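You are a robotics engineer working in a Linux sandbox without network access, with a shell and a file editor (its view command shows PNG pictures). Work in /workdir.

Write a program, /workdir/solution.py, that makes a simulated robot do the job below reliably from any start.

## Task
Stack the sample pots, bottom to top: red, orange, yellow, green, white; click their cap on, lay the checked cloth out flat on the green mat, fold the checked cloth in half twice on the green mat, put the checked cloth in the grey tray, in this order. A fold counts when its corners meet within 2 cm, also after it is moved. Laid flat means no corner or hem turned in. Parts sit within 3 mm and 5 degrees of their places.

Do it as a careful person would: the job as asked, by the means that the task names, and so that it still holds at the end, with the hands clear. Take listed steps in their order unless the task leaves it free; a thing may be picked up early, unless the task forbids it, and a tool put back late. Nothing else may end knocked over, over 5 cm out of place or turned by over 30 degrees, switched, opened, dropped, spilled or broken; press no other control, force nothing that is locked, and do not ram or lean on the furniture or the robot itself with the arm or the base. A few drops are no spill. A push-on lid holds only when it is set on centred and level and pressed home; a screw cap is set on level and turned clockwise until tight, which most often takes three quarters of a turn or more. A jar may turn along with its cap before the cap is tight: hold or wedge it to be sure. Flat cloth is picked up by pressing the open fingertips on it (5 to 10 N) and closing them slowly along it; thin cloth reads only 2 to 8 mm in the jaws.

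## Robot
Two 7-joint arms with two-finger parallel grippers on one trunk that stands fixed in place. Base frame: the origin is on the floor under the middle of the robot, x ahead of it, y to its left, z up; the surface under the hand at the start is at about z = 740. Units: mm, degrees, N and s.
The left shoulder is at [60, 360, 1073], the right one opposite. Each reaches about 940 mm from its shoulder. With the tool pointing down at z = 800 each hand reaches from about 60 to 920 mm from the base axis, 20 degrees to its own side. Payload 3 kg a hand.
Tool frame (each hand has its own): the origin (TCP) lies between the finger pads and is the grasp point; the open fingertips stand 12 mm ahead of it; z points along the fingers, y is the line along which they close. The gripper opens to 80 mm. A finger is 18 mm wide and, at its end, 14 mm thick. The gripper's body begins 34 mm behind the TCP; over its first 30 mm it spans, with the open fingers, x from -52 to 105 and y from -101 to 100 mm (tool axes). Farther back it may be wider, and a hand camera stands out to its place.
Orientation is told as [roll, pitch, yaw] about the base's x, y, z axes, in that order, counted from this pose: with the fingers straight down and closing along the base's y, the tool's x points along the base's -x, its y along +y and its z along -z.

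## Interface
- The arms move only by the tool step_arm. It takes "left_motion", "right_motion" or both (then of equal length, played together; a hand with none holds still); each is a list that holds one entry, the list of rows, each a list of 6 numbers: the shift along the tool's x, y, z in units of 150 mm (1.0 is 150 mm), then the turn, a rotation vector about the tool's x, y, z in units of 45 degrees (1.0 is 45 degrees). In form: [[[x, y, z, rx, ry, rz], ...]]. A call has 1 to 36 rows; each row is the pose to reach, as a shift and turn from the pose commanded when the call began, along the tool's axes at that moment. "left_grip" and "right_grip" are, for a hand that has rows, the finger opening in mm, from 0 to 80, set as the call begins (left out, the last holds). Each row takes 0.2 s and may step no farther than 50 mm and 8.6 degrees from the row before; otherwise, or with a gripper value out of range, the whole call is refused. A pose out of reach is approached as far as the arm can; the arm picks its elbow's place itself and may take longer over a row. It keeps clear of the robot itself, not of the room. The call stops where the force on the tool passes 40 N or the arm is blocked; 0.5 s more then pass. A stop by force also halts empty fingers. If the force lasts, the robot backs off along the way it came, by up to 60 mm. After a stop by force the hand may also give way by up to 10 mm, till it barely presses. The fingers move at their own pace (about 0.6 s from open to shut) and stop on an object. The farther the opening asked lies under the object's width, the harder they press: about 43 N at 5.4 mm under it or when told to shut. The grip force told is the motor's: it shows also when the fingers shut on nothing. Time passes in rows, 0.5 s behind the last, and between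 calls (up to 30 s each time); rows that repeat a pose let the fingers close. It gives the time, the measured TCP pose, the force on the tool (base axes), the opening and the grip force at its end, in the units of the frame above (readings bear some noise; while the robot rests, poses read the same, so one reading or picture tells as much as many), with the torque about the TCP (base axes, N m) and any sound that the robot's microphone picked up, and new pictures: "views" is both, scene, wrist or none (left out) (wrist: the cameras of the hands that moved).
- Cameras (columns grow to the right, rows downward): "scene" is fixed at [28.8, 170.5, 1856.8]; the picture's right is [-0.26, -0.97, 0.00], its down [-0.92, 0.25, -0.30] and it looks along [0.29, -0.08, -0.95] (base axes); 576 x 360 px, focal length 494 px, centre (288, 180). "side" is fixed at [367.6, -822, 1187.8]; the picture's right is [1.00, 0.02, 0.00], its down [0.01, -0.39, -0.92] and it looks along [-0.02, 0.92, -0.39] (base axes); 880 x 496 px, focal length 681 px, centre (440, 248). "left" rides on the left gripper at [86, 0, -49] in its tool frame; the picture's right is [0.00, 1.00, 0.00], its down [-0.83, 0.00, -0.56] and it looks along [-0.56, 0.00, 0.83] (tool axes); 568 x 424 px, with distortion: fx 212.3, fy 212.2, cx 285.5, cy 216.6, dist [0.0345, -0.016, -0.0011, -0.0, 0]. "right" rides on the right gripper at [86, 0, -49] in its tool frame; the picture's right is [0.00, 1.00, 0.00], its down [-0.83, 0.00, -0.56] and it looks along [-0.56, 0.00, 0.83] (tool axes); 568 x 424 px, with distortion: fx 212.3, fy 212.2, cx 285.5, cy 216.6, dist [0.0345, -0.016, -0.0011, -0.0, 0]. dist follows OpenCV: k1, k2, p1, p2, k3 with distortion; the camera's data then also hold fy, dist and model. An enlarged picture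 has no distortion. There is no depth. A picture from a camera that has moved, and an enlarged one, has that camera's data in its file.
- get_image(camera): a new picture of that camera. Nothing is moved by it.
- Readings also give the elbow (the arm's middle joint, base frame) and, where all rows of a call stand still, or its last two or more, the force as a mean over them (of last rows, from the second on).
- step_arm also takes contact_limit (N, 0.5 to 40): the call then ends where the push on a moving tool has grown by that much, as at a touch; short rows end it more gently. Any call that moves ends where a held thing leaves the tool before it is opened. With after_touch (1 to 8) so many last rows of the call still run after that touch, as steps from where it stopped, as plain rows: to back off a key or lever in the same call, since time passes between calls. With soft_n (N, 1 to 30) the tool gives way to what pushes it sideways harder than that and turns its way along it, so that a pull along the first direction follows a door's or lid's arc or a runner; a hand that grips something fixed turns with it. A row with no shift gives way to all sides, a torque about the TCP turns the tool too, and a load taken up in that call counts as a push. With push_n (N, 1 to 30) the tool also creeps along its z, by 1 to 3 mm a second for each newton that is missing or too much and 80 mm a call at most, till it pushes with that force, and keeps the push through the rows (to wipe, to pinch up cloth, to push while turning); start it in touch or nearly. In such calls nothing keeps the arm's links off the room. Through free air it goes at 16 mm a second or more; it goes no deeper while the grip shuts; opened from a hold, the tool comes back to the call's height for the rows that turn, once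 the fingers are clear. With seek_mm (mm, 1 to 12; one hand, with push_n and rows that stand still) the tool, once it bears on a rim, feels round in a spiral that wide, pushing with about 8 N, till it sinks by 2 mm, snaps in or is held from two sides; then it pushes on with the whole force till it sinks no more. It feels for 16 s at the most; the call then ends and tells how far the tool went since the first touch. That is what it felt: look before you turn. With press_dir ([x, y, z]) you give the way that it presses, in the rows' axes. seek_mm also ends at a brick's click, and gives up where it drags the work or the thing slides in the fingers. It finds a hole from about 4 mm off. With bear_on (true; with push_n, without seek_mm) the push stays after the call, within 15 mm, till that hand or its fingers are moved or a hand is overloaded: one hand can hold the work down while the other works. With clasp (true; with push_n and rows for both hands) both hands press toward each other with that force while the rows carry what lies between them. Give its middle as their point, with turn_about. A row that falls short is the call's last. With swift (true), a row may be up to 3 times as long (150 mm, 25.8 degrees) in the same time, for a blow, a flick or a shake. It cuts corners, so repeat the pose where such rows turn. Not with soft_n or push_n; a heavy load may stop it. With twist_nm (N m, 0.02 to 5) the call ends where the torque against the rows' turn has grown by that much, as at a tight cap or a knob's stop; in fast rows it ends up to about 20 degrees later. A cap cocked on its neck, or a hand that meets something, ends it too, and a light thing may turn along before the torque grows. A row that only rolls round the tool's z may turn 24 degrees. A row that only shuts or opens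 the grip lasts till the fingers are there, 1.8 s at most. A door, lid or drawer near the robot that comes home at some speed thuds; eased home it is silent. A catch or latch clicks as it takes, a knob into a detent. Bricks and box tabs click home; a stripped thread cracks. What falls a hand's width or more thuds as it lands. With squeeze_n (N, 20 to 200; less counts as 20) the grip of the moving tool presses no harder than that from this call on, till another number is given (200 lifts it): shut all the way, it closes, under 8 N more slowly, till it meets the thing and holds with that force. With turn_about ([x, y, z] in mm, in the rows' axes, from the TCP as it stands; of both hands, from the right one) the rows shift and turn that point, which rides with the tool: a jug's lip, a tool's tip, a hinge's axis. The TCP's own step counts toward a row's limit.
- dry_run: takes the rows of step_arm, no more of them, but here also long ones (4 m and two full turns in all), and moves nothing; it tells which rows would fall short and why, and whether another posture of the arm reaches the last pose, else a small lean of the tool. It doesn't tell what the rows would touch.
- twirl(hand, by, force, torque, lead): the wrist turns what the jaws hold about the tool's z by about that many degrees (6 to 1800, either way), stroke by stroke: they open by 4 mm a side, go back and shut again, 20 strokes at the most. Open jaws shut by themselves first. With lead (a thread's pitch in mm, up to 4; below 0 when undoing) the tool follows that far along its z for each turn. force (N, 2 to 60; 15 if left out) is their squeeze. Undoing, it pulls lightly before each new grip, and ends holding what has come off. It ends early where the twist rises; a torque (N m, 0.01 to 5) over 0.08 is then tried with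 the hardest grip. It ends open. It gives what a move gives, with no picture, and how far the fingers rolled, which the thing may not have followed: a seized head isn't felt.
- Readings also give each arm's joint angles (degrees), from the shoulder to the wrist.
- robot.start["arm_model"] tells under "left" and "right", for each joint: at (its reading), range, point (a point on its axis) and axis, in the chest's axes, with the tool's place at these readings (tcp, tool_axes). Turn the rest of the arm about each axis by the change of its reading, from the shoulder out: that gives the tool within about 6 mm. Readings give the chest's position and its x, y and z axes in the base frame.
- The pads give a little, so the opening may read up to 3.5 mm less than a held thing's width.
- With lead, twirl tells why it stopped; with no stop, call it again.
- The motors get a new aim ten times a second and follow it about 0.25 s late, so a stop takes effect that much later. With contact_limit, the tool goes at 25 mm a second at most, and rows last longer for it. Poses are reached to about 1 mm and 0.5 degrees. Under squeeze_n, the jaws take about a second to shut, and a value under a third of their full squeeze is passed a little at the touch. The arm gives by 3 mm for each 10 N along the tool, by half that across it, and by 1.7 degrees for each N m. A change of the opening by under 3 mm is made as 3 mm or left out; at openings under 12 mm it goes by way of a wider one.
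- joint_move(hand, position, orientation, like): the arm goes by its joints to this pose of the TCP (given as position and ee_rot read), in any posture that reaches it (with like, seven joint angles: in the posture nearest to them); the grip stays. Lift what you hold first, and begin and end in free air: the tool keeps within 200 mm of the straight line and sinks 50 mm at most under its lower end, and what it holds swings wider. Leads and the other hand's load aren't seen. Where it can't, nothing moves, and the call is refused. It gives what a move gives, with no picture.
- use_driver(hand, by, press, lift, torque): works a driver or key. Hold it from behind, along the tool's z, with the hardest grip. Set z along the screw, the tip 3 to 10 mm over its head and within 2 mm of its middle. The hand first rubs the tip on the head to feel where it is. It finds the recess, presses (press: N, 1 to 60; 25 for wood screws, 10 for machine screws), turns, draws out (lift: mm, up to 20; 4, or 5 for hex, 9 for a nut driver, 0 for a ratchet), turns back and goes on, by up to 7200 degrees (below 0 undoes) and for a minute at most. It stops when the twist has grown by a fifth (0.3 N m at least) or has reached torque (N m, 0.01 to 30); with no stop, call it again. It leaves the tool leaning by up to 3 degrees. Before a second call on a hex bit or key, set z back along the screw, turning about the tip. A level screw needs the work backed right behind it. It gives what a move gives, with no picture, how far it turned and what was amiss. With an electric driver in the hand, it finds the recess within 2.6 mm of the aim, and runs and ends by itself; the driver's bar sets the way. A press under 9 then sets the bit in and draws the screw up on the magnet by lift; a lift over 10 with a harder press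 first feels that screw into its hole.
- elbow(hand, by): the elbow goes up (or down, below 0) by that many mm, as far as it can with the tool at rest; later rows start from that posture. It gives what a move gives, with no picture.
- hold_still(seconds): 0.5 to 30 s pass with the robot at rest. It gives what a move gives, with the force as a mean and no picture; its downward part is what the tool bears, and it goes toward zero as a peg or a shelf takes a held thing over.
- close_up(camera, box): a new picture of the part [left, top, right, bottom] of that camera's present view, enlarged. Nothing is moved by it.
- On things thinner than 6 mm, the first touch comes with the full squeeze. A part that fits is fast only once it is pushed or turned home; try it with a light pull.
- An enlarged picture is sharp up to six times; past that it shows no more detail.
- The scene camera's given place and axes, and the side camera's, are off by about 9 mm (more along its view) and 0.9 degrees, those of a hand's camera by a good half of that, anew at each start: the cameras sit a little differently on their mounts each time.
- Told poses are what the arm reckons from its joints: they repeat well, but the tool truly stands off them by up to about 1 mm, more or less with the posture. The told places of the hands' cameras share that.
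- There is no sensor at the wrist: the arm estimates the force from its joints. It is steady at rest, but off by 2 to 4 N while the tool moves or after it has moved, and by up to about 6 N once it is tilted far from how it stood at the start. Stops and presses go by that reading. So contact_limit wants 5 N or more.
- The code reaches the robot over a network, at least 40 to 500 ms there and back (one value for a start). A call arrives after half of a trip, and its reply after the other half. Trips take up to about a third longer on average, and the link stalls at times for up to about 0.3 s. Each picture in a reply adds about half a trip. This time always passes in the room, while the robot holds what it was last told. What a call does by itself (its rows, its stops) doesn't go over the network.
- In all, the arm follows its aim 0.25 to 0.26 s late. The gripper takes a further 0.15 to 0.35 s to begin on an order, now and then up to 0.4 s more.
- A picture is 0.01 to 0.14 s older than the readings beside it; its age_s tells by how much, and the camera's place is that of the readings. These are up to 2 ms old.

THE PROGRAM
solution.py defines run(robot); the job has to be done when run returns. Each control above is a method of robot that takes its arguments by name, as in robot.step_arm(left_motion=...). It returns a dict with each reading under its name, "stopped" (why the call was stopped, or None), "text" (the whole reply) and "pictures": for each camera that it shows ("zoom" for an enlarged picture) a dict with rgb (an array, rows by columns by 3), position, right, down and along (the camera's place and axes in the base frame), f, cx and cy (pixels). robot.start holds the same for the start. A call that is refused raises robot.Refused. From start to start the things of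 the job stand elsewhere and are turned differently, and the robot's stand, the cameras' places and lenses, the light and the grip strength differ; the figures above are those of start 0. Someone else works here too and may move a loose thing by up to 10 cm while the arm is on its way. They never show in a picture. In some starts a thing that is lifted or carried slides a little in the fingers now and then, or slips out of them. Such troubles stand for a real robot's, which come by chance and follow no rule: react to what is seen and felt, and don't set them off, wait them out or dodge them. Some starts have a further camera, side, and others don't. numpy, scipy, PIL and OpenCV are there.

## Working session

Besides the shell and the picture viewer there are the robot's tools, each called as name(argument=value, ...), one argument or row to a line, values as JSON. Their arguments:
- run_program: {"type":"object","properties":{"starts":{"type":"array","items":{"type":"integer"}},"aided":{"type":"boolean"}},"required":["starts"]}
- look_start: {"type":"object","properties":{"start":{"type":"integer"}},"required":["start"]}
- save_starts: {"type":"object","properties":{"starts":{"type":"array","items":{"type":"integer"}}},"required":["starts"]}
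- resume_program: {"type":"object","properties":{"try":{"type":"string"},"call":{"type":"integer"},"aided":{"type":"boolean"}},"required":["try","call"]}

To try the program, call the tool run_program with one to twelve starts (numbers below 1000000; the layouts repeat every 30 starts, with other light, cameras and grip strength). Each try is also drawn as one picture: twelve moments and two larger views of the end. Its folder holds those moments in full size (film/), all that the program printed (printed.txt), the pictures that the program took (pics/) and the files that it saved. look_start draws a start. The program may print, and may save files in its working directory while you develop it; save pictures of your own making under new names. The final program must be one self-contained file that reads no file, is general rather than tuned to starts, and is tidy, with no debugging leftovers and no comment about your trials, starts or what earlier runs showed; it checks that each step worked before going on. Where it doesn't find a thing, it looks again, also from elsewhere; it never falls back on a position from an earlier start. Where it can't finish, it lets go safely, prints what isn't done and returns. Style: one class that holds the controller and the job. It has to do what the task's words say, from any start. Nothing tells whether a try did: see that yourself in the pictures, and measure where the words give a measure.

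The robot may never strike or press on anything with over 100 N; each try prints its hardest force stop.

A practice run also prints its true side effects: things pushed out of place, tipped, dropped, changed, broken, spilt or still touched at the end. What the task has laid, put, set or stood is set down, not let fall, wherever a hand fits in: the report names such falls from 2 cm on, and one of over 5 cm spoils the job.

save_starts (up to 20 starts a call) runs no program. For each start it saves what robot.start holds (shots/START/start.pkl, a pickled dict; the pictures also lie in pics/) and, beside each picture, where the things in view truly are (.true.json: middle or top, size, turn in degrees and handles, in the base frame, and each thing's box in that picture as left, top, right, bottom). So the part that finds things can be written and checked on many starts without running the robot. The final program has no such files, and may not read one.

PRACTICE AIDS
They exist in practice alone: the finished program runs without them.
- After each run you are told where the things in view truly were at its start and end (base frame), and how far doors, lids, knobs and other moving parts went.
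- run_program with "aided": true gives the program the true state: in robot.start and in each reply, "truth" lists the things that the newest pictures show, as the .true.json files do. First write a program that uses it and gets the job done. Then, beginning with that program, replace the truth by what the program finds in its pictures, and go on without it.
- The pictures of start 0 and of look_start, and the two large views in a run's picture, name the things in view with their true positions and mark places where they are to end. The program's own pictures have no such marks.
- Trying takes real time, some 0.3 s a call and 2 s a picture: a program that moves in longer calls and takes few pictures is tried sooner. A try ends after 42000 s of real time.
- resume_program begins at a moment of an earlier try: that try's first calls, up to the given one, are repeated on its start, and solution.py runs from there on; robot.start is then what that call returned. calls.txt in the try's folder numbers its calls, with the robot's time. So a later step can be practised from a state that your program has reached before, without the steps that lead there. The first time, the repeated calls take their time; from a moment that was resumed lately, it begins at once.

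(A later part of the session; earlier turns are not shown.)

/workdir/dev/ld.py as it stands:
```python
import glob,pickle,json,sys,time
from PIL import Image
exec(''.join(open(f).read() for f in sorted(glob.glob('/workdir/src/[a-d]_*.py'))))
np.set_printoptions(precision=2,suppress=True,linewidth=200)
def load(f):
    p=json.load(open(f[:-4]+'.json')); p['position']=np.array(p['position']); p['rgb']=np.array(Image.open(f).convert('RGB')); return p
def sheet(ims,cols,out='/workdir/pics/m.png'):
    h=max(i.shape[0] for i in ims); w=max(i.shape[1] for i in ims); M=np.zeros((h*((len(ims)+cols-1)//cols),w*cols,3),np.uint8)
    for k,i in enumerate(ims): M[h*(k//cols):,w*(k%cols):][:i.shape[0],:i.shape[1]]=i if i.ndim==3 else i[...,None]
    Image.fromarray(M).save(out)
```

```bash
cd /workdir && cat src/d_cloth.py src/g_spread.py
```

```text
# The cloth, as the points of the table that it covers, one to the square mm

def cloth_coloured(rgb):
    red, blue = tints(rgb)
    return (red > -0.06) & (blue > -0.6)


def find_cloth(picture, mat):
    """The largest patch of cloth colour that has red checks all over, or None."""
    grid = level_grid(mat + 2 * Z, (330, 400))
    rgb, seen = colours_at(picture, grid)
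    coloured = cloth_coloured(rgb) & seen
    checked = cv2.dilate((coloured & (tints(rgb)[0] > 0.6)).astype(np.uint8), disc(30))
    patches = ndimage.label(cv2.morphologyEx(checked * coloured, cv2.MORPH_OPEN, disc(2)))[0]
    sizes = np.bincount(patches.ravel(), minlength=2)[1:]
    return grid[ndimage.binary_fill_holes(patches == 1 + sizes.argmax())] if sizes.max() > 8000 else None


def dyed_part(picture, cloth):
    """The cloth without its white checks, which can't be told from a grey ground."""
    grid = level_grid(np.round(cloth.mean(0)), (260, 260))
    red = tints(colours_at(picture, grid)[0], 1.5)[0]
    within = cKDTree(cloth).query(grid, distance_upper_bound=1)[0] < 1
    dyed = within & (red > np.percentile(red[within], [25, 65]).mean())
    return grid[cv2.morphologyEx(dyed.astype(np.uint8), cv2.MORPH_OPEN, disc(4)) > 0]


def tip_of(cloth, direction):
    """The tip of the cloth that points farthest in this direction, and the way from it into the cloth."""
    tip = cloth[np.argmax(cloth @ direction)]
    return tip, unit(cloth[np.linalg.norm(cloth - tip, axis=1) < 40].mean(0) - tip)


def clean_corners(picture, cloth):
    """The cloth's tips as (point, inward, score); a corner that lies open, with checks square to its hems, scores 1."""
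    steps = np.arange(3, 59, 2.0)
    along, across = np.meshgrid(steps, steps)
    waves = [wave(2 * np.pi * way.ravel() / CHECK_PERIOD) for way in (along, across) for wave in (np.sin, np.cos)]
    checks = np.linalg.qr(np.transpose(waves - np.mean(waves, axis=1, keepdims=True)))[0]
    found = []
    for direction in range(0, 360, 15):
        tip, inward = tip_of(cloth, heading(direction))
        quarters = np.sum(np.linalg.norm(cloth - tip, axis=1) < 50) / (np.pi / 4 * 50 ** 2)
        for angle in bearing(inward) + np.arange(-8, 9, 4):
            square = tip + along[..., None] * heading(angle - 45) + across[..., None] * heading(angle + 45)
            red = tints(colours_at(picture, square)[0])[0].ravel()
            fit = np.sum((red @ checks) ** 2) / (red.var() * len(red) + 1e-6)
            found.append((tip, heading(angle), fit - 0.5 * abs(quarters - 1.08)))
    found.sort(key=lambda corner: -corner[2])
    return [corner for index, corner in enumerate(found)
            if all(np.linalg.norm(corner[0] - other[0]) > 30 for other in found[:index])]


def hem_line(cloth, outward):
    """The straight line along the cloth's outermost stretches on this side, as a normal and its product with them."""
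    along = np.cross(Z, outward)
    slots = np.round(cloth @ along / 10).astype(int)
    labels = np.unique(slots)
    labels = labels[len(labels) // 10:len(labels) - len(labels) // 10]
    places, reaches = 10.0 * labels, ndimage.maximum(cloth @ outward, slots - slots.min(), labels - slots.min())
    weights = np.ones(len(places))
    for _ in range(6):
        slope, offset = np.polyfit(places, reaches, 1, w=weights)
        weights = 1 / (1 + np.maximum(slope * places + offset - reaches, 0))
    return (outward - slope * along)[:2], offset


def corners_of(cloth):
    """Where the sides of cloth that lies about square to the table meet, by the signs of x and y from its middle."""
    angle = nearest_turn(cv2.minAreaRect(cloth[:, :2].astype(np.float32))[2], 0, 90)
    ends = {x: hem_line(cloth, x * heading(angle)) for x in (1, -1)}
    sides = {y: hem_line(cloth, y * heading(angle + 90)) for y in (1, -1)}
    return {(x, y): at(np.linalg.lstsq(*zip(ends[x], sides[y]), rcond=None)[0], TABLE) for x in ends for y in sides}


def lie_of(cloth):
    """The middle of the cloth's outline, and its turn."""
    corners = corners_of(cloth)
    return np.mean([*corners.values()], axis=0), bearing(sum(y * corner for (_, y), corner in corners.items())) - 90


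def sides_of(cloth):
    """The lengths of the far and the left side, and those of the near and the right side."""
    corners = corners_of(cloth)
    return np.array([[apart(corners[s, 1], corners[s, -1]), apart(corners[1, s], corners[-1, s])] for s in (1, -1)])


def measures(cloth, least, most, filled=0.955):
    """Whether the cloth fills an outline that lies across the table and has sides within these limits."""
    sides = sides_of(cloth)
    return ((least < sides) & (sides < most)).all() and len(cloth) > filled * sides.mean(0).prod()


def dents_of(cloth):
    """Where a corner or hem falls short of the cloth's straight outline, as (depth, point, outward), deepest first."""
    corners = corners_of(cloth)
    rim = [(corner, unit(x * X + y * Y)) for (x, y), corner in corners.items()]
    for sign in (1, -1):
        rim += [(point, sign * X) for point in np.linspace(corners[sign, -1], corners[sign, 1], 28)[2:-2]]
        rim += [(point, sign * Y) for point in np.linspace(corners[-1, sign], corners[1, sign], 24)[2:-2]]
    depths = cKDTree(cloth[:, :2]).query([point[:2] for point, _ in rim])[0]
    dents = []
    for index in np.argsort(-depths):
        if all(apart(rim[index][0], point) > 45 for _, point, _ in dents):
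            dents.append((depths[index], *rim[index]))
    return dents


def lies_flat(cloth):
    return measures(cloth, *FOLDED[0]) and len(cloth) > 0.975 * LONG * SHORT and dents_of(cloth)[0][0] < 8.5


def hem_between(left, right):
    """The (point, inward) edges at which both hands take the far hem between these corners."""
    along = unit(left - right)
    return {"left": (left - HEM_INSET * along, np.cross(Z, along)), "right": (right + HEM_INSET * along, np.cross(Z, along))}


def far_long_hem(corners):
    """The (point, inward) edges for both hands at a long hem that lies open on the cloth's far side, or None."""
    for left, right in permutations([corner for corner in corners if corner[2] > 0.45], 2):
        hem = left[0] - right[0]
        square = bearing(hem) + 90
        skews = nearest_turn(np.array([bearing(left[1]) - 45, bearing(right[1]) + 45]) - square, 0, 360)
        if SHORT + 20 < np.linalg.norm(hem) < LONG + 15 and abs(square - 180) < 25 and np.abs(skews).max() < 32:
            return {hand: (corner[0] + HEM_INSET * heading(square + skew + 90 * SIDE[hand]), heading(square + skew))
                    for hand, corner, skew in zip(HANDS, (left, right), np.clip(skews, -15, 15))}
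    return None


    # Handling the cloth

    def see_cloth(self, hand, middle):
        """A close picture of the cloth round this middle, and the cloth in it or None."""
        picture = self.picture(hand)
        cloth = find_cloth(picture, middle)
        if cloth is None:
            return picture, None
        pixels = project(picture, cloth[::20])[0]
        box = np.clip([pixels.min(0) - 12, pixels.max(0) + 12], 0, picture["rgb"].shape[1::-1])
        picture = self.picture(hand, [int(edge) for edge in box.ravel()])
        return picture, find_cloth(picture, middle)

    def overview(self):
        """The cloth on the mat, or None."""
        for station in ([62, 0, 390], [120, -150, 390]):
            self.travel({"left": [self.raised("left", 880), (self.mat + station, tool(0, 24))]})
            self.untwist("left")
            picture, cloth = self.see_cloth("left", self.mat)
            if cloth is not None:
                self.corners = clean_corners(picture, cloth)
                return cloth
        return None

    def edge_seen(self, hand, edge, inward):
        """Where the cloth's edge crosses the line that runs inward through a point close to it."""
        line = at(edge, TABLE + 3) + np.arange(30, -40, -0.5)[:, None] * inward
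        rgb = colours_at(self.picture(hand), line[:, None] + np.arange(-6, 7)[:, None] * np.cross(inward, Z))[0]
        bare = cloth_coloured(rgb).mean(1) < 0.5
        if bare[0] or not bare.any():
            raise Setback("the cloth's edge is not where it was")
        return at(line[bare.argmax()], TABLE)

    def holds_cloth(self, hand):
        return 0.6 < self.opening(hand) < 25 and self.state[hand + "_gripper_force"] > 2

    def hover(self, poses, **options):
        """Brings hands over these poses, clear of the cloth."""
        self.travel({hand: [self.raised(hand, 850), (at(point, 850), axes)] for hand, (point, axes) in poses.items()},
                    **options)
        for hand, (point, axes) in poses.items():
            if apart(self.place(hand), point) > 6 or np.linalg.norm(turn_between(self.pose(hand)[1], axes)) > 6:
                raise Setback(f"the {hand} hand does not reach the cloth")

    def press(self, poses, depth):
        """Lowers the fingertips on to what lies under these poses, and then that much deeper."""
        self.travel({hand: (point + 14 * Z, axes) for hand, (point, axes) in poses.items()}, step=25)
        pressed = {}
        for hand, (point, axes) in poses.items():
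            self.move({hand: (point - 7 * Z, axes)}, step=1.5, contact_limit=5, pressing=True)
            pressed[hand] = at(point, self.place(hand)[2] - depth * max(1, apart(point, SHOULDER[hand]) / 570)), axes
        self.move(pressed, step=1.5, pressing=True)
        return pressed

    def gather(self, poses, width, depth=3, creep=0 * X):
        """Presses the open fingertips on the cloth and closes them slowly, while the hands creep on with each mm."""
        pressed = self.press(poses, depth)
        for opening in (*np.arange(width - 5, 11, -5), 0):
            ways = {hand: (point + (width - max(opening, 6)) * creep, axes) for hand, (point, axes) in pressed.items()}
            self.move(ways, grip=opening, pressing=True)
        for _ in range(3):
            if any(self.state[hand + "_gripper_force"] < 14 for hand in ways):
                self.move(ways, grip=0, squeeze_n=30, pressing=True)

    def straddle(self, edges, bite, roll, pitch):
        """Hovers over (point, inward) edges; returns the poses with one finger on the mat and one a bite inside."""
        poses = {}
        for hand, (edge, inward) in edges.items():
            yaw, skew = jaws_along(hand, edge, inward)
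            inward = turn(skew * Z) @ inward
            axes = pointed(tool(yaw, pitch), inward, roll)
            poses[hand] = tcp_over(at(edge, TABLE) + inward * (bite - GAP) / 2, axes), axes
        self.hover(poses, grip=bite + GAP, squeeze_n=200)
        return {hand: (point + self.edge_seen(hand, *edges[hand]) - at(edges[hand][0], TABLE), axes)
                for hand, (point, axes) in poses.items()}

    def pinch(self, edges, bite, roll=1.5, pitch=15):
        """Pinches up the cloth at (point, inward) edges."""
        for bite in bite + np.array([0, 4, 8]):
            self.gather(self.straddle(edges, bite, roll, pitch), bite + GAP)
            edges = {hand: edge for hand, edge in edges.items() if not self.holds_cloth(hand)}
            if not edges:
                return
        raise Setback("the cloth could not be pinched up")

    def carry(self, ways, **options):
        """A move of hands that hold the cloth."""
        self.travel(ways, grip=0, **options)
        if not all(self.holds_cloth(hand) for hand in ways):
            raise Setback("the cloth slipped out of a hand")

    def let_go(self, *hands):
        self.set_grip(hands, 40)
        self.move({hand: self.raised(hand, 880) for hand in hands})

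    def put_down(self):
        """Trails whatever a hand still holds down on to the mat, and lets go."""
        holding = [hand for hand in HANDS if self.holds_cloth(hand) and self.place(hand)[2] > TABLE + 25]
        if holding:
            for hand in HANDS:
                if hand not in holding:
                    self.let_go(hand)
                    self.move({hand: self.berth(hand)})
            middle = at((self.mat[0], self.lane), TABLE)
            spots = {hand: middle + (140 * SIDE[hand] if len(holding) > 1 else -70) * Y for hand in holding}
            for _ in range(3):
                if not self.move({hand: [self.raised(hand, 950), (at(spot + 80 * X, max(950, self.place(hand)[2])), tool()),
                                         (spot - 120 * X + 45 * Z, tool())] for hand, spot in spots.items()}, step=30):
                    break
            self.misses += map(self.place, holding)
        self.let_go(*HANDS)

    def smooth(self, point, outward, height):
        """Strokes a corner or hem outward with the shut fingertips, and pats down the crease that a pinch has left."""
        axes = tool(jaws_along("left", point, outward)[0])
        start, end = (tcp_over(point - reach * outward, axes) for reach in (60, 16))
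        self.hover({"left": (start, axes)}, grip=0)
        self.travel({"left": (start + 16 * Z, axes)}, step=25)
        self.travel({"left": [(spot, axes) for spot in (start + height * Z, end + height * Z, end + PAT * Z)]}, step=6, rest=2)
        self.travel({"left": self.raised("left", 850)})

    def drag(self, cloth, goal):
        """Draws the cloth over the mat under the fingertips until it lies square, with its middle at the goal."""
        middle, angle = lie_of(cloth)
        spin = turn(-angle * Z)
        way = unit(goal - middle)
        axes = spin.T @ tool(0, 8)
        poses = {"left": (tcp_over(middle + 0.2 * sides_of(cloth).min() * way, axes), axes)}
        self.hover(poses, grip=70)
        point = self.press(poses, 0.7)["left"][0]
        self.travel({"left": (goal + spin @ (point - middle), spin @ axes)}, step=10, pressing=True)

    # Spreading the cloth

    @property
    def lane(self):
        """The y of the line along the mat that suits the reach of both arms."""
        return np.clip(270, self.mat[1] - 62, self.mat[1] + 40)

    @property
    def far_hem(self):
        """The farthest x on the mat at which the right hand still takes the cloth's hem with ease."""
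        return np.interp(self.lane, [280, 335], [685, 655])

    def best_corner(self, hand, holder=None):
        """The best of the corners last seen, if possible the one at a long hem's length from the hand that holds on."""
        def rated(corner):
            point, inward, score = corner
            yaw, skew = jaws_along(hand, point, inward)
            wrist = point - WRIST * tool(yaw, CORNER_PITCH[hand])[:, 2]
            excesses = [0, 310 - apart(point, SHOULDER[hand]), apart(wrist, SHOULDER[hand]) - 770, abs(skew) / 3,
                        outside(point, self.mat + 30 * X, 0, MAT + [100, -20])]
            if holder == "left":
                arm = self.place("left") - SHOULDER["left"]
                excesses.append(170 + (wrist - SHOULDER["left"]) @ unit(np.cross(Z, arm)))
            return point, inward, score - max(excesses) / 60 - 0.3 * sum(apart(point, miss) < 40 for miss in self.misses)

        def worth(corner):
            point, _, score = corner
            if holder:
                return score - abs(apart(point, self.place(holder)) - LONG + 15) / 400
            return score + point @ heading(110) / 1000

        return max(map(rated, self.corners), key=worth)

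    def pinch_corner(self, hand, corner):
        self.misses.append(corner[0])
        self.pinch({hand: corner[:2]}, 30, pitch=CORNER_PITCH[hand])
        self.misses = []

    def take_two_corners(self):
        """Casts the cloth over the mat from one corner until another lies open for the right hand."""
        self.pinch_corner("left", self.best_corner("left"))
        tip, way, length = self.mat + [-105, -235, 0], heading(53), np.hypot(LONG, SHORT)
        for yaw, enough in ((20, 0.62), (80, 0.55), (-30, 0.45), (50, 0.0)):
            start, *swing = [(tip + length * (along * way + height * Z) + 50 * Z, tool(yaw)) for along, height in CAST]
            self.park("right")
            self.carry({"left": [self.raised("left", 900), (at(start[0], 1295), start[1]), start]}, rest=4)
            self.carry({"left": swing}, step=SWIFT, rest=1)
            self.travel({"right": (self.mat + [20, -230, 290], tool(0, 15))})
            picture, cloth = self.see_cloth("right", self.mat)
            if cloth is None:
                length = SHORT
                continue
            self.corners = clean_corners(picture, cloth)
            corner = self.best_corner("right", "left")
            if corner[2] > enough:
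                return self.pinch_corner("right", corner)
            length = np.clip(apart(cloth, self.place("left")).max() + 40, SHORT, np.hypot(LONG, SHORT))
        raise Setback("no second corner came to lie open")

    def abreast(self, span, right_axes, stations):
        """Ways for both hands, this far apart across the mat, through (x, height, lean of the fingers) stations."""
        return {hand: [(np.array([x, self.lane + SIDE[hand] * span / 2, TABLE + height]), pointed(axes, X, lean))
                       for x, height, lean in stations] for hand, axes in zip(HANDS, (tool(90, 15), right_axes))}

    def stretch(self, widest, right_axes):
        """Lifts the cloth that both hands hold and draws it taut; returns how far apart they then are."""
        span = np.clip(apart(*map(self.place, HANDS)), 290, min(widest, 460)) - 20
        self.carry(self.abreast(span, right_axes, [(540, 210, 0), (420, 440, 0)]), step=35)
        self.move(self.abreast(widest, right_axes, [(420, 440, 0)]), step=3, contact_limit=6)
        return apart(*map(self.place, HANDS))

    def fling(self, span, right_axes, hang, hem, way):
        """Flings the cloth along x in this way (1 or -1), and brings the hands down just short of the x of the hem."""
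        top = hang + 45
        start, *swing = [(hem + way * along, height, way * lean) for along, height, lean in
                         ((100, top, 0), (190, top, 7), (280, top, 14), (370, top, 20), (270, top - 50, 15), (60, 42, 0))]
        self.carry(self.abreast(span, right_axes, [start]), rest=3)
        self.carry(self.abreast(span, right_axes, swing), step=SWIFT, rest=1)

    def fling_by_corners(self):
        """Gives the left hand a new corner, and flings the cloth open from it and the one in the right hand."""
        if self.holds_cloth("right") and self.flings < 4:
            self.pinch_corner("left", self.best_corner("left", "right"))
        else:
            self.let_go("right")
            self.park("right")
            self.take_two_corners()
            self.flings = 0
        axes = pointed(tool(), Y, 15)
        span = self.stretch(np.hypot(LONG, SHORT) - 60, axes)
        hang = np.interp(span, [SHORT - 10, SHORT + 10, LONG + 10, LONG + 50], [LONG, SHORT, SHORT, 290])
        self.fling(span - 25, axes, hang, 280, 1)
        self.let_go("left")
        self.flings += 1

    def lay_by_hem(self, hem, way=-1):
        """Takes the far hem, flings the cloth out and lays the hem down; flung away from the robot, it turns over."""
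        self.let_go("right")
        self.pinch(hem, 30)
        axes = tool(-80, 15)
        span = self.stretch(LONG - 2 * HEM_INSET + 4, axes) - 4
        x = self.far_hem if way < 0 else 290
        self.fling(span, axes, SHORT, x, way)
        self.carry(self.abreast(span, axes, [(x + 25 * way, 35, -5 * way), (x + 42 * way, 23, -10 * way)]), step=10)
        self.set_grip(HANDS, 30)
        self.move({hand: self.shifted(hand, -40 * way * X) for hand in HANDS}, step=8)
        self.park("right")
        self.smoothings = 0

    def spread(self, cloth):
        """Does the next thing that this cloth needs to come to lie flat."""
        if measures(cloth, *SPREAD) and not self.holds_cloth("right"):
            corners = corners_of(cloth)
            dents = [dent for dent in dents_of(cloth)[:4] if dent[0] > 5]
            if self.smoothings < 2 and dents and dents[0][0] < 25:
                self.smoothings += 1
                for _, point, outward in dents:
                    self.smooth(point, outward, 10 - 2.5 * self.smoothings)
            else:
                self.lay_by_hem(hem_between(corners[1, 1], corners[1, -1]), 1 if self.smoothings else -1)
        elif far_long_hem(self.corners) and self.lays < 3:
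            self.lays += 1
            self.lay_by_hem(far_long_hem(self.corners))
        else:
            self.lays = 0
            self.fling_by_corners()
```

```bash
cd /workdir && cat src/h_fold.py src/z_run.py; cat dev/dbg.py; cat dev/r_all.py; cat dev/mk.sh; cat dev/sub.py
```

```text
    # Folding and putting away

    def turn_over(self, goals, inward, short, height):
        """Carries the held hem in an arch until it is this short of the goals on the opposite edge, and unrolls it."""
        def before(goal, hand):
            return tcp_over(goal + height * Z - short * inward, axes[hand]), axes[hand]

        axes = {hand: self.aim[hand][1] for hand in goals}
        ways = {}
        for hand, goal in goals.items():
            start, end = self.place(hand), before(goal, hand)[0]
            crown = (start + end) / 2 + 0.43 * apart(start, end) * Z
            ways[hand] = [(point, axes[hand]) for point in (start + 20 * inward + 40 * Z, crown, end - 50 * inward + 50 * Z)]
        self.carry(ways, step=22)
        self.carry({hand: before(self.edge_seen(hand, goal, -inward), hand) for hand, goal in goals.items()}, step=12)
        self.set_grip(goals, 15)
        self.move({hand: [self.shifted(hand, along * inward + rise * Z)
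                          for along, rise in ((10, 0), (16, 4), (short + 6, 4), (short + 6, PAT - height))]
                   for hand in goals}, step=5, rest=2)
        self.move({hand: self.raised(hand, 880) for hand in goals})
        self.park("right")
        self.folds += 1
        self.smoothings = 0

    def fold_lengthwise(self, cloth):
        corners = corners_of(cloth)
        goals = hem_between(corners[-1, 1], corners[-1, -1])
        self.pinch(hem_between(corners[1, 1], corners[1, -1]), 30)
        self.turn_over({hand: goal for hand, (goal, _) in goals.items()}, goals["left"][1], 27, 5)

    def fold_across(self, cloth):
        corners = corners_of(cloth)
        edge, goal = (corners[-1, y] + 85 * unit(corners[1, y] - corners[-1, y]) for y in (-1, 1))
        self.pinch({"left": (edge, unit(goal - edge))}, 34, roll=2.5, pitch=0)
        self.turn_over({"left": goal}, unit(goal - edge), 27, 10)

    def put_in_tray(self, cloth):
        """Takes the cloth by its last fold and trails it over the rim, so that the loose layers never hang free."""
        self.park("left")
        self.locate_tray()
        corners = corners_of(cloth)
        edge, opposite = ((corners[1, y] + corners[-1, y]) / 2 for y in (-1, 1))
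        inward = unit(opposite - edge)
        # Creeping inward, the inner finger pins all layers while the outer one turns them up together.
        self.gather(self.straddle({"right": (edge, inward)}, 71, 2.5, 0), 71 + GAP, 4.5, 0.8 * inward)
        if self.opening("right") < 3.8:
            raise Setback("not all layers are in the jaws")
        middle, angle, _ = self.tray
        back = heading(angle + 90)
        end = at(middle - 58 * back, TABLE + TRAY_FLOOR + 20)
        self.carry({"right": [self.shifted("right", 15 * inward + 50 * Z), self.shifted("right", 80 * Z),
                              (end + 190 * back + 72 * Z, tool(angle))]}, step=15)
        self.carry({"right": [(end + along * back + height * Z, tool(angle))
                              for along, height in ((90, 72), (40, 50), (0, 0))]}, step=6)
        self.set_grip(["right"], 22)
        self.move({"right": self.raised("right", 880)}, step=15)

    def cloth_in_tray(self):
        """The cloth if it lies in the tray or over its rim, else None."""
        floor = at(self.tray[0], TABLE + TRAY_FLOOR)
        for _ in self.survey(floor - self.mat, floor - self.mat + [-40, 60, 0]):
            picture, cloth = self.see_cloth("right", floor)
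            if cloth is not None and outside(cloth, *self.tray).min() < -40:
                return dyed_part(picture, cloth)
        return None

    def take_from_tray(self, cloth):
        inner = cloth[outside(cloth, *self.tray) < outside(cloth, *self.tray).min() + 30].mean(0)
        spot = self.tray[0] + np.clip(inner - self.tray[0], -55, 55)
        poses = {"right": (tcp_over(at(spot, TABLE + TRAY_FLOOR), tool()), tool())}
        self.hover(poses, grip=70, squeeze_n=200)
        self.gather(poses, 70)
        self.carry({"right": self.raised("right", 1180)}, step=20)
        self.put_down()
        self.park("right")

    def check_tray(self):
        """Tells whether the cloth lies folded in the tray; if it is there but not so, it goes back on the mat."""
        self.put_down()
        self.park("left")
        cloth = self.cloth_in_tray()
        if cloth is None:
            raise Setback("the cloth was not found")
        if self.folds == 2 and self.lies_stowed(cloth):
            return True
        self.folds = 0
        self.take_from_tray(cloth)
        return False

    def lies_stowed(self, cloth):
        return measures(cloth, (190, 160), (232, 205), 0.5) and outside(cloth, *self.tray).max() < 10

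    def place_for_next_step(self):
        """Where the cloth's middle should be for the next fold or for the way into the tray, and how closely."""
        if self.folds == 0:
            return at((self.far_hem - SHORT / 2, self.lane), TABLE), 25
        if self.folds == 1:
            return self.mat + 75 * X, 30
        return at((self.tray[0][0], max(self.tray[0][1] + 272, self.mat[1] - 168)), TABLE), 14

    def tend_cloth(self):
        """Looks at the cloth and does the next thing that it needs; tells whether it then lies folded in the tray."""
        cloth = self.overview()
        if cloth is None or np.median(outside(cloth, *self.tray)) < 0:
            return self.check_tray()
        while self.folds and not measures(cloth, *FOLDED[self.folds]):
            self.folds -= 1
        if self.holds_cloth("right") or not (self.folds or lies_flat(cloth)):
            self.spread(cloth)
            return False
        corners, (middle, angle), (goal, slack) = corners_of(cloth), lie_of(cloth), self.place_for_next_step()
        if apart(middle, goal) > slack or abs(angle) > 6 or outside(cloth, self.mat, 0, MAT).max() > 0:
            self.drag(cloth, goal)
        elif self.folds and not self.smoothings:
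            self.smoothings = 1
            for y in (-1, 1)[self.folds - 1:]:
                self.smooth(corners[-1, y], unit(y * Y - X), 2 + 6 * self.folds)
        elif self.folds == 0:
            self.fold_lengthwise(cloth)
        elif self.folds == 1:
            self.fold_across(cloth)
        else:
            self.put_in_tray(cloth)
            return self.check_tray()
        return False

    def fold_cloth(self):
        for _ in range(STEPS):
            try:
                if self.tend_cloth():
                    return
            except Setback:
                self.clear_hands()
        raise GiveUp("the cloth did not come to lie as it should")

    # The whole job

    def clear_hands(self):
        self.put_down()
        for hand in HANDS[::-1]:
            self.move({hand: self.berth(hand)})
            self.untwist(hand)

    def run(self):
        to_do = ["stacking and capping the pots", "laying out and folding the cloth, and putting it in the tray"]
        try:
            self.get_bearings()
            for step in (self.stack_pots, self.fold_cloth):
                step()
                self.clear_hands()
                del to_do[0]
        except (GiveUp, Setback, self.robot.Refused) as reason:
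            print(f"Stopped, because {reason}. Not done: {'; '.join(to_do)}.")
            self.clear_hands()


def run(robot):
    Job(robot).run()

# ---- development only
import builtins, pickle, time, re, traceback, sys
np.set_printoptions(precision=1,suppress=True,linewidth=200)
def log(*a):
    with open('log.txt','a') as f: builtins.print(*a,file=f)
class Spy:
    def __init__(s,r):
        s.r=r; s.start=r.start; s.Refused=r.Refused; s.truth={}; s.n=0; s.t=0; s.note(r.start)
    def note(s,o):
        for t in o.get('truth') or []: s.truth[t['name']+('_top' if 'top' in t else '')]=t
    def cloth(s):
        t=s.truth.get('checked cloth')
        if not t: return ''
        c=np.array(t['own_corners']); d=sorted(int(np.linalg.norm(c[i]-c[k])) for i in range(4) for k in range(i))
        return f"{c.astype(int).tolist()} {t['lies_open']} top{t['top_z']:.0f} d{d}"
    def __getattr__(s,name):
        def f(**k):
            o=getattr(s.r,name)(**k); s.n+=1; s.note(o)
            fr=sys._getframe(1); names=[]
            while fr and len(names)<2:
                if fr.f_code.co_name not in('move','travel','set_grip','<dictcomp>','<listcomp>','w'): names.append(fr.f_code.co_name)
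                fr=fr.f_back
            if 'left_position' in o and name!='dry_run':
                s.t=o['time_s']
                hs=[h for h in HANDS if h+'_motion' in k or k.get('hand')==h]
                ex=[l for l in o['text'].split('\n') if not l.startswith(('left_','right_','time_s','chest','left joints','right joints'))]
                ex=re.sub(r'the force on the tool changed by as much.*|; the commanded pose is now the measured one|\(the readings are from after the stop\)|approached as far as the arm can|stops so far[^N]*N','',' '.join(ex))
                log(f"#{s.n} {o['time_s']} {'<'.join(names)}",*[f"{h[0]}{np.array(o[h+'_position'])} {np.array(o[h+'_ee_rot'])} F{o[h+'_force'][2]} o{o[h+"_opening"]} g{o[h+"_gripper_force"]:.0f} j3={o[h+'_joint angles'][2]:.0f}" for h in hs],ex)
            return o
        return f
def keep(job,name,obj):
    pickle.dump((obj,dict(job.robot.truth),job.mat,{h:job.pose(h) for h in HANDS}),open(f'{job.robot.n:03d}_{name}.pkl','wb'))
_picture=Job.picture
def picture(self,hand,box=None):
    p=_picture(self,hand,box); self.first=getattr(self,"first",None) or p; keep(self,sys._getframe(1).f_code.co_name,p); return p
Job.picture=picture
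def shot(j,name,p,half,cam='side'):
    pic=j.robot.start['pictures'].get(cam) if 'pictures' in j.robot.start else None
    if pic is None:
        try: pic=list(j.robot.get_image(camera=cam)['pictures'].values())[0]; j.robot.start.setdefault('pictures',{})[cam]=pic
        except Exception: return
    (u,v),_=project(pic,p); r=half*pic['f']/((p-pic['position'])@np.array(pic['along'])); hh,ww=pic['rgb'].shape[:2]
    o=j.robot.close_up(camera=cam,box=[int(max(0,u-r)),int(max(0,v-r)),int(min(ww,u+r)),int(min(hh,v+r))])
    cv2.imwrite(f'{j.robot.n:03d}_{name}.png',list(o['pictures'].values())[0]['rgb'][...,::-1]); log('shot',name,j.robot.cloth())
def jaws(j,name,h,box=(225,190,345,290)):
    o=j.robot.close_up(camera=h,box=list(box)); cv2.imwrite(f'{j.robot.n:03d}_{name}.png',o['pictures']['zoom']['rgb'][...,::-1])
def peek(j,name):
    if j.robot.truth:
        h=min(HANDS,key=lambda h:j.place(h)[2]); o=j.robot.get_image(camera=h); cv2.imwrite(f'{j.robot.n:03d}_{name}.png',o['pictures'][h]['rgb'][...,::-1]); log('peek',name,j.place(h).astype(int),j.robot.cloth())

def spy_on(name,before=None,after=None):
    f=getattr(Job,name)
    def w(self,*a,**k):
        if before: before(self,*a,**k)
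        r=f(self,*a,**k)
        if after: after(self,r,*a,**k)
        return r
    setattr(Job,name,w)
def tell(j,cloth,tag='cloth'):
    if cloth is None: log(tag,0,'none',j.robot.cloth())
    else: log(tag, round(len(cloth)/LONG/SHORT,3), sides_of(cloth).T.ravel().astype(int), round(len(cloth)/sides_of(cloth).mean(0).prod(),3), [int(d[0]) for d in dents_of(cloth)[:3]], j.robot.cloth())
for n in 'take_two_corners fling_by_corners smooth drag fold_lengthwise fold_across put_in_tray take_from_tray fold_cloth'.split():
    spy_on(n,lambda j,*a,n=n,**k:log('DO',n))
spy_on('lay_by_hem',lambda j,hem,way=-1:log('DO','lay' if way<0 else 'flip'))
spy_on('see_cloth',after=lambda j,r,*a:tell(j,r[1]))
spy_on('cloth_in_tray',after=lambda j,r:tell(j,r,'intray'))
spy_on('stretch',after=lambda j,r,*a:log('span',r))
spy_on('edge_seen',after=lambda j,r,h,e,i:log('edge',h,round((r-at(e,TABLE))@i,1)))
spy_on('lower_part',after=lambda j,r,*a:log('short',round(r,1)))
spy_on('sight',after=lambda j,r,n,top,a:log('sight',n,r[0]-top,round(r[1],1)))
spy_on('click_cap',after=lambda j,r:log('click',r))
spy_on('check_tray',after=lambda j,r:log('DONE' if r else 'REDO',j.robot.t))
spy_on('get_bearings',after=lambda j,r:log('STATE',f"j.mat=np.array({j.mat.round(2).tolist()}); j.mount={{h:np.array(v) for h,v in { {h:v.round(3).tolist() for h,v in j.mount.items()} }.items()}}"))
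spy_on('locate_tray',after=lambda j,r:log('STATE',f"j.tray=(np.array({j.tray[0].round(1).tolist()}),{j.tray[1]},TRAY)"))
LIMIT=1e9
def overdue(j):
    if j.robot.t>LIMIT: raise GiveUp('practice time is over')
spy_on('tend_cloth',overdue)
Setback.__init__=lambda s,m:(log('SETBACK',m),Exception.__init__(s,m))[1]
GiveUp.__init__=lambda s,m:(log('GIVEUP',m),Exception.__init__(s,m))[1]
def run(robot):
    global LIMIT; LIMIT=1150
    Job(Spy(robot)).run()
# usage: sh dev/mk.sh <<EOF  (run function on stdin)
cd /workdir; cat src/[a-y]_*.py dev/dbg.py - > solution.py; python3 -m py_compile solution.py && rm -rf __pycache__
def sub(f,a,b):
    f='/workdir/src/'+f; s=open(f).read(); assert a in s,(f,a); open(f,'w').write(s.replace(a,b))
def between(f,a,b,new):
    f='/workdir/src/'+f; s=open(f).read(); i=s.index(a); k=s.index(b,i) if b else len(s); open(f,'w').write(s[:i]+new+s[k:])
```

```bash
cd /workdir && cat dev/ev.py dev/lg.sh dev/tv.py dev/cz.py; ls runs | tail -14; ls runs/052_start45 | head -20; nproc; free -g
```

```text
import sys,re
short=dict(take_two_corners='cast',fling_by_corners='fl',smooth='s',drag='dr',fold_lengthwise='FOLD1',fold_across='FOLD2',put_in_tray='PUT',take_from_tray='FETCH',fold_cloth='|')
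for d in sys.argv[1:]:
    out=[]; n=''; last=''
    for l in open(d+'/log.txt'):
        l=l.rstrip()
        if l.startswith('#'):
            n=l.split()[0]; f=l.split()[2].split('<')[0]
            for k,t in ((r'limit at (\d+)','F'),('left the tool','LEFT'),('blocked','BLK'),('meet','MEET'),('thud','THUD')):
                m=re.search(k,l)
                if m and not(t=='LEFT' and f=='gather'): out.append(f'{n}{f}:{t}{m.group(1) if m.groups() else ""}')
        elif l.startswith('span'): out.append('sp%d'%float(l.split()[1]))
        elif l.startswith('DO '):
            k=l.split()[1]; out.append(short.get(k,k)+(n if k not in('smooth','drag','fling_by_corners') else ''))
        elif l.startswith('cloth'):
            m=re.search(r'\]\] ([\d.]+).* d(\[.*\])',l)
            if m:
                D=eval(m.group(2)); ex=f' m{D[5]}' if D[5]<70 else f' m{D[0]},{D[1]}' if D[1]<50 and D[2]>350 else ''
                out.append(f'({int(100*float(m.group(1)))}{ex})')
            else: out.append(f'({int(100*float(l.split()[1]))})')
        elif re.match('SETBACK|DONE|REDO|GIVE',l): out.append(n+l[:50].replace('SETBACK','!'))
    print(d[5:],' '.join(out))
# usage: lg.sh dir from to
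awk -v a=$2 -v b=$3 '/^#/{n=substr($1,2)+0} n>=a&&n<=b' $1/log.txt | sed -E 's/([0-9])\.[0-9]? *([] ])/\1\2/1; s/([0-9]\.[0-9]{2})[0-9]+/\1/g; s/ +/ /g; s/<[a-z_]+//; s/ j3=[-0-9]+//g' | python3 -c "
import sys,re
for l in sys.stdin: print(re.sub(r'\[[^\[\]]*\]',lambda m:re.sub(r'\.\d*','',m.group(0)),l.rstrip())[:190])"
exec(open('/workdir/dev/ld.py').read())
# usage: tv.py cell cols dir:from:to ...   rows of top views
cell=float(sys.argv[1]); cols=int(sys.argv[2]); ims=[]
for a in sys.argv[3:]:
    d,lo,hi=(a.split(':')+['9999'])[:3] if ':' in a else (a,0,9999)
    for f in sorted(glob.glob('runs/'+d.replace('_','_start')+'/*see_cloth.pkl')):
        n=int(f.split('/')[-1].split('_')[0])
        if not int(lo)<=n<=int(hi): continue
        p,T,mat,pose=pickle.load(open(f,'rb'))
        if 'dist' in p and np.any(p['dist']): continue
        g=level_grid(mat+2*Z,(240,310),cell); im=colours_at(dict(p,rgb=cv2.GaussianBlur(p['rgb'],(0,0),.5*cell)),g)[0].copy()
        for c in T.get('checked cloth',{}).get('own_corners',[]):
            cv2.circle(im,(int((c[1]-g[0,0,1])/cell),int((c[0]-g[0,0,0])/cell)),2,(0,255,255),-1)
        cv2.putText(im,f"{d[4:]}#{n} {T.get('checked cloth',{}).get('lies_open','')}",(2,12),0,.45,(255,255,0)); ims.append(im)
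    while cols>0 and len(ims)%cols: ims.append(ims[-1]*0)
sheet(ims,abs(cols))
exec(open('/workdir/dev/ld.py').read())
# usage: cz.py cell cols run_start:n ...  tight top views of the cloth at the first look from call n on
cell=float(sys.argv[1]); cols=int(sys.argv[2]); ims=[]
for a in sys.argv[3:]:
    d,*ns=a.split(':')
    for lo in ns:
      for f in sorted(glob.glob('runs/'+d.replace('_','_start')+'/*see_cloth.pkl'),key=lambda f:int(f.split('/')[-1].split('_')[0])):
        n=int(f.split('/')[-1].split('_')[0])
        if lo!='all' and n<int(lo): continue
        p,T,mat,pose=pickle.load(open(f,'rb'))
        if 'dist' in p and np.any(p['dist']): continue
        c=find_cloth(p,mat); lo_,hi_=c.min(0),c.max(0)
        g=level_grid(at((lo_+hi_)/2,744),(hi_-lo_)[:2]/2+8,cell); im=colours_at(p,g)[0].copy()
        for c in T.get('checked cloth',{}).get('own_corners',[]):
            c=np.array(c); q=p['position']+(c-p['position'])*(744-p['position'][2])/(c[2]-p['position'][2])
            cv2.circle(im,(int((q[1]-g[0,0,1])/cell),int((q[0]-g[0,0,0])/cell)),2,(0,255,255),-1)
        cv2.putText(im,f"{d[4:]}#{n}",(2,im.shape[0]-3),0,.45,(255,255,0)); ims.append(im)
        if lo!='all': break
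sheet(ims,cols)
050_start8
051_start8
052_start30
052_start31
052_start32
052_start33
052_start37
052_start38
052_start39
052_start40
052_start41
052_start45
052_start47
052_start49
002_get_bearings.pkl
004_get_bearings.pkl
006_get_bearings.pkl
008_get_bearings.pkl
010_get_bearings.pkl
013_get_bearings.pkl
015_get_bearings.pkl
017_get_bearings.pkl
020_locate_tray.pkl
022_locate_parts.pkl
024_sight.pkl
035_sight.pkl
037_locate_parts.pkl
039_sight.pkl
046_sight.pkl
052_sight.pkl
055_locate_parts.pkl
057_sight.pkl
064_sight.pkl
070_sight.pkl
2
               total        used        free      shared  buff/cache   available
Mem:               3           0           3           0           0           3
Swap:              0           0           0
```

```bash
cd /workdir && python3 dev/ev.py runs/052_* | cut -c1-1500
```

```text
052_start30 |#127 (19) fl cast#133 (41) (50) sp396 (92) lay#177 sp354 (97) s s #214! the left hand does not reach the cloth (97) s s (98) flip#231 sp355 (98) dr (98) s s (98) FOLD1#277 (51 m9,20) dr (51 m8,20) s s (51 m9,18) FOLD2#323 (26 m25) dr (26 m25) fl cast#358 (18) (19) (23) (24) #394hover:MEET #394! the right hand does not reach the cloth (19) fl cast#408 (40) sp481 (53) fl sp360 (96) lay#466 sp351 (98) s s s (98) s s s (98) flip#527 sp356 (98) s s #565smooth:MEET #566smooth:MEET s #568hover:MEET #568! the left hand does not reach the cloth (99) dr (99) s s (99) FOLD1#593 (50 m13,18) dr (50 m12,17) s s #638GIVEUP practice time is over
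052_start31 #130lower_part:F40 #130! stopped in row 3 (right hand): the force o #139! not all loose pots were found #149! not all loose pots were found #159! not all loose pots were found #169! not all loose pots were found #179! not all loose pots were found #189! not all loose pots were found #199! not all loose pots were found #209! not all loose pots were found #219! not all loose pots were found #222GIVEUP the cap part could not be stacked
052_start32 #120release_part:F40 #122! the cap part is not where it was #124release_part:THUD #132! not all loose pots were found #142! not all loose pots were found #152! not all loose pots were found #162! not all loose pots were found #172! not all loose pots were found #182! not all loose pots were found #192! not all loose pots were found #202! not all loose pots were found #212! not all loose pots were found #215GIVEUP the cap part could not be stacked
052_start33 |#128 (16) fl cast#134 (39) sp481 (46) fl sp382 (72) lay#190 sp353 (98) FOLD1#217 (60) fl cast#247 (45) sp482 (38) fl sp297 (81) fl sp480 (44) fl sp376 (57) fl cast#351 (40) (31) (39) (34) sp371 (85) lay#406 sp349 (96) s s s s (98) s s (98) flip#463 sp354 (97) s s #498! the left hand does not reach the cloth (98) dr (95) s s s s (97) flip#531 sp348 #556GIVEUP practice time is over
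052_start37 #132! the cap part did not settle in its seat |#159 (19) fl cast#165 (44) sp482 (53) fl sp386 (86) lay#222 sp355 (95) s s (95) FOLD1#261 (49 m6,24) dr (49 m6,24) s s (50 m7,22) FOLD2#304 (30) fl cast#331 (38) (35) sp482 (45) fl sp310 (74) fl sp481 (40) fl sp363 (80) lay#434 sp346 (88) lay#462 sp353 (87) fl cast#494 #502gather:F50 #503gather:F57 #504gather:F70 #505gather:F69 (39) (47) sp481 (38) fl sp377 (56) lay#556 sp324 (89) lay#584 sp356 #610GIVEUP practice time is over
052_start38 |#126 (17) fl cast#132 (40) (56) sp482 (56) fl sp329 (82) fl sp374 (75) fl sp366 (59) fl cast#247 (53) sp481 (51) fl sp344 (80) fl sp481 (55) fl sp366 (80) lay#349 #370carry:LEFT #370! stopped in row 5 (left hand): the held thi (53) fl cast#385 #396gather:F53 (40) (36) (33) (35) sp417 (70) lay#441 #446! the cloth's edge is not where it was (72) lay#453 #458! the cloth's edge is not where it was (72) lay#465 #470! the cloth's edge is not where it was (72) fl cast#482 (36) (33) sp408 (56) fl sp474 (42) fl sp412 (31) fl sp451 (38) fl cast#594 (49) sp480 (63) fl sp373 (84) lay#653 sp324 #682GIVEUP practice time is over
052_start39 |#126 (19) fl cast#132 (38) sp482 (43) fl sp360 (78) lay#189 sp353 (71) lay#217 sp348 (94) s s s s (94) s s s s (95) FOLD1#284 (49 m12,25) lay#308 sp355 (46 m17,23) fl cast#341 (46) (54) sp482 (50) fl sp371 (32) fl sp480 (50) fl sp309 (55) fl cast#450 (50) sp480 (45) fl sp285 (72) fl sp360 (68) fl sp482 (48) fl cast#553 (42) (46) (52) (53) sp482 #607GIVEUP practice time is over
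052_start40 #121! the cap part did not settle in its seat |#149 (19) fl cast#155 (32) (54) (53) sp482 (53) fl sp383 (86) fl sp482 (51) fl sp309 (76) fl cast#285 #301carry:LEFT #301! stopped in row 21 (left hand): the held th (20) fl cast#311 (32) sp414 (62) fl sp322 (88) fl sp374 (82) lay#395 sp354 (97) s s s s (97) FOLD1#443 (49 m22,24) dr (48 m22,23) lay#478 sp355 (28) lay#507 sp356 (25 m16,39) fl cast#556 (32) (38) (28) sp403 (25) fl sp410 (30 m17,45) lay#629 sp357 #657GIVEUP practice time is over
052_start41 |#126 (18) fl cast#132 (42) (57) sp483 (57) fl sp317 (76) fl sp370 (83) lay#222 sp354 (89) lay#252 sp328 (89) fl cast#287 #297gather:F57 #300gather:F52 (39) (37) (36) sp482 (55) fl sp331 (84) fl sp313 (77) fl sp482 (50) fl cast#408 #416gather:F53 #417gather:F55 #418gather:F59 #419gather:F63 (40) (38) (44) sp483 (44) fl sp319 (85) fl sp304 (70) fl sp481 (35) fl cast#526 (34) (37) (35) (42) sp481 (42) fl sp388 (83) lay#608 sp347 #637GIVEUP practice time is over
052_start45 #78take_part:LEFT #78! stopped in row 4 (right hand): the held th #131click_cap:F40 |#140 (18) fl cast#146 (35) sp481 (36) fl sp382 (79) lay#201 sp354 (98) s s (98) FOLD1#241 (49 m15,18) dr (49 m14,18) s s (49 m13,13) FOLD2#287 (26 m18) dr (27 m18) fl cast#322 (51) (50) sp483 (54) fl sp299 (84) fl sp479 (51) fl sp367 (75) lay#430 sp356 (97) s s #469smooth:MEET s #470! the left hand does not reach the cloth #474clear_hands:MEET (97) fl cast#480 #481! the left hand does not reach the cloth #485clear_hands:MEET (97) fl cast#491 #492! the left hand does not reach the cloth #496clear_hands:MEET (97) fl cast#502 #503! the left hand does not reach the cloth #507clear_hands:MEET (97) fl cast#513 #514! the left hand does not reach the cloth #518clear_hands:MEET (97) fl cast#524 #525! the left hand does not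 reach the cloth #529clear_hands:MEET (97) fl cast#535 #536! the left hand does not reach the cloth #540clear_hands:MEET (97) fl cast#546 #547! the left hand does not reach the cloth #551clear_hands:MEET (97) fl cast#557 #558! the left hand does not reach the cloth #562clear_hands:MEET (97) fl cast#568 #569! the left hand does not reach the cloth #573clear_hands:MEET (97) fl cast#579 #580! the left hand does not reach the cloth #584clear_hands:MEET (97) fl cast#590 #591! the left hand does not reach the cloth #595clear_hands:MEET (97) fl cast#601 #602! the left hand does not reach the cloth #606clear_hands:MEET (97) fl cast#612 #613! the left hand does not reach the cloth
052_start47 |#127 (18) fl cast#133 (41) sp483 (42) fl sp396 (88) lay#189 sp350 (86) fl cast#221 (39) sp480 (30) fl sp368 (85) lay#278 sp350 (83) lay#306 sp347 (90) lay#334 sp352 (89) fl cast#366 (43) sp481 (55) fl sp298 (83) fl sp481 (39) fl sp350 (77) fl cast#466 (37) (38) (36) sp481 (39) fl sp290 (75) fl sp480 (40) fl sp370 #575GIVEUP practice time is over
052_start49 |#126 (16) fl cast#132 (37) (44) sp471 (64) fl sp319 (78) fl sp392 (80) lay#219 sp353 (88) lay#249 sp349 (92) s s s s (94) lay#295 sp347 (92) fl cast#330 (48) sp481 (45) fl sp386 (85) lay#391 sp355 (96) s s (96) s s (96) flip#445 sp357 (99) s s s (99) dr (98) s s s (98) flip#511 sp355 (97) s s s (98) dr (96) FOLD1#565 (50 m3,18) dr (50 m3,18) s s (50 m2,17) FOLD2#611 #632GIVEUP practice time is over
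```

```bash
cd /workdir && cat dev/ld.py; python3 dev/cz.py 1.4 4 052_37:440:470:560 052_41:230:260 052_47:195:285:310:340 052_49:225:255 052_39:195
```

```text
import glob,pickle,json,sys,time
from PIL import Image
exec(''.join(open(f).read() for f in sorted(glob.glob('/workdir/src/[a-d]_*.py'))))
np.set_printoptions(precision=2,suppress=True,linewidth=200)
def load(f):
    p=json.load(open(f[:-4]+'.json')); p['position']=np.array(p['position']); p['rgb']=np.array(Image.open(f).convert('RGB')); return p
def sheet(ims,cols,out='/workdir/pics/m.png'):
    h=max(i.shape[0] for i in ims); w=max(i.shape[1] for i in ims); M=np.zeros((h*((len(ims)+cols-1)//cols),w*cols,3),np.uint8)
    for k,i in enumerate(ims): M[h*(k//cols):,w*(k%cols):][:i.shape[0],:i.shape[1]]=i if i.ndim==3 else i[...,None]
    Image.fromarray(M).save(out)
```

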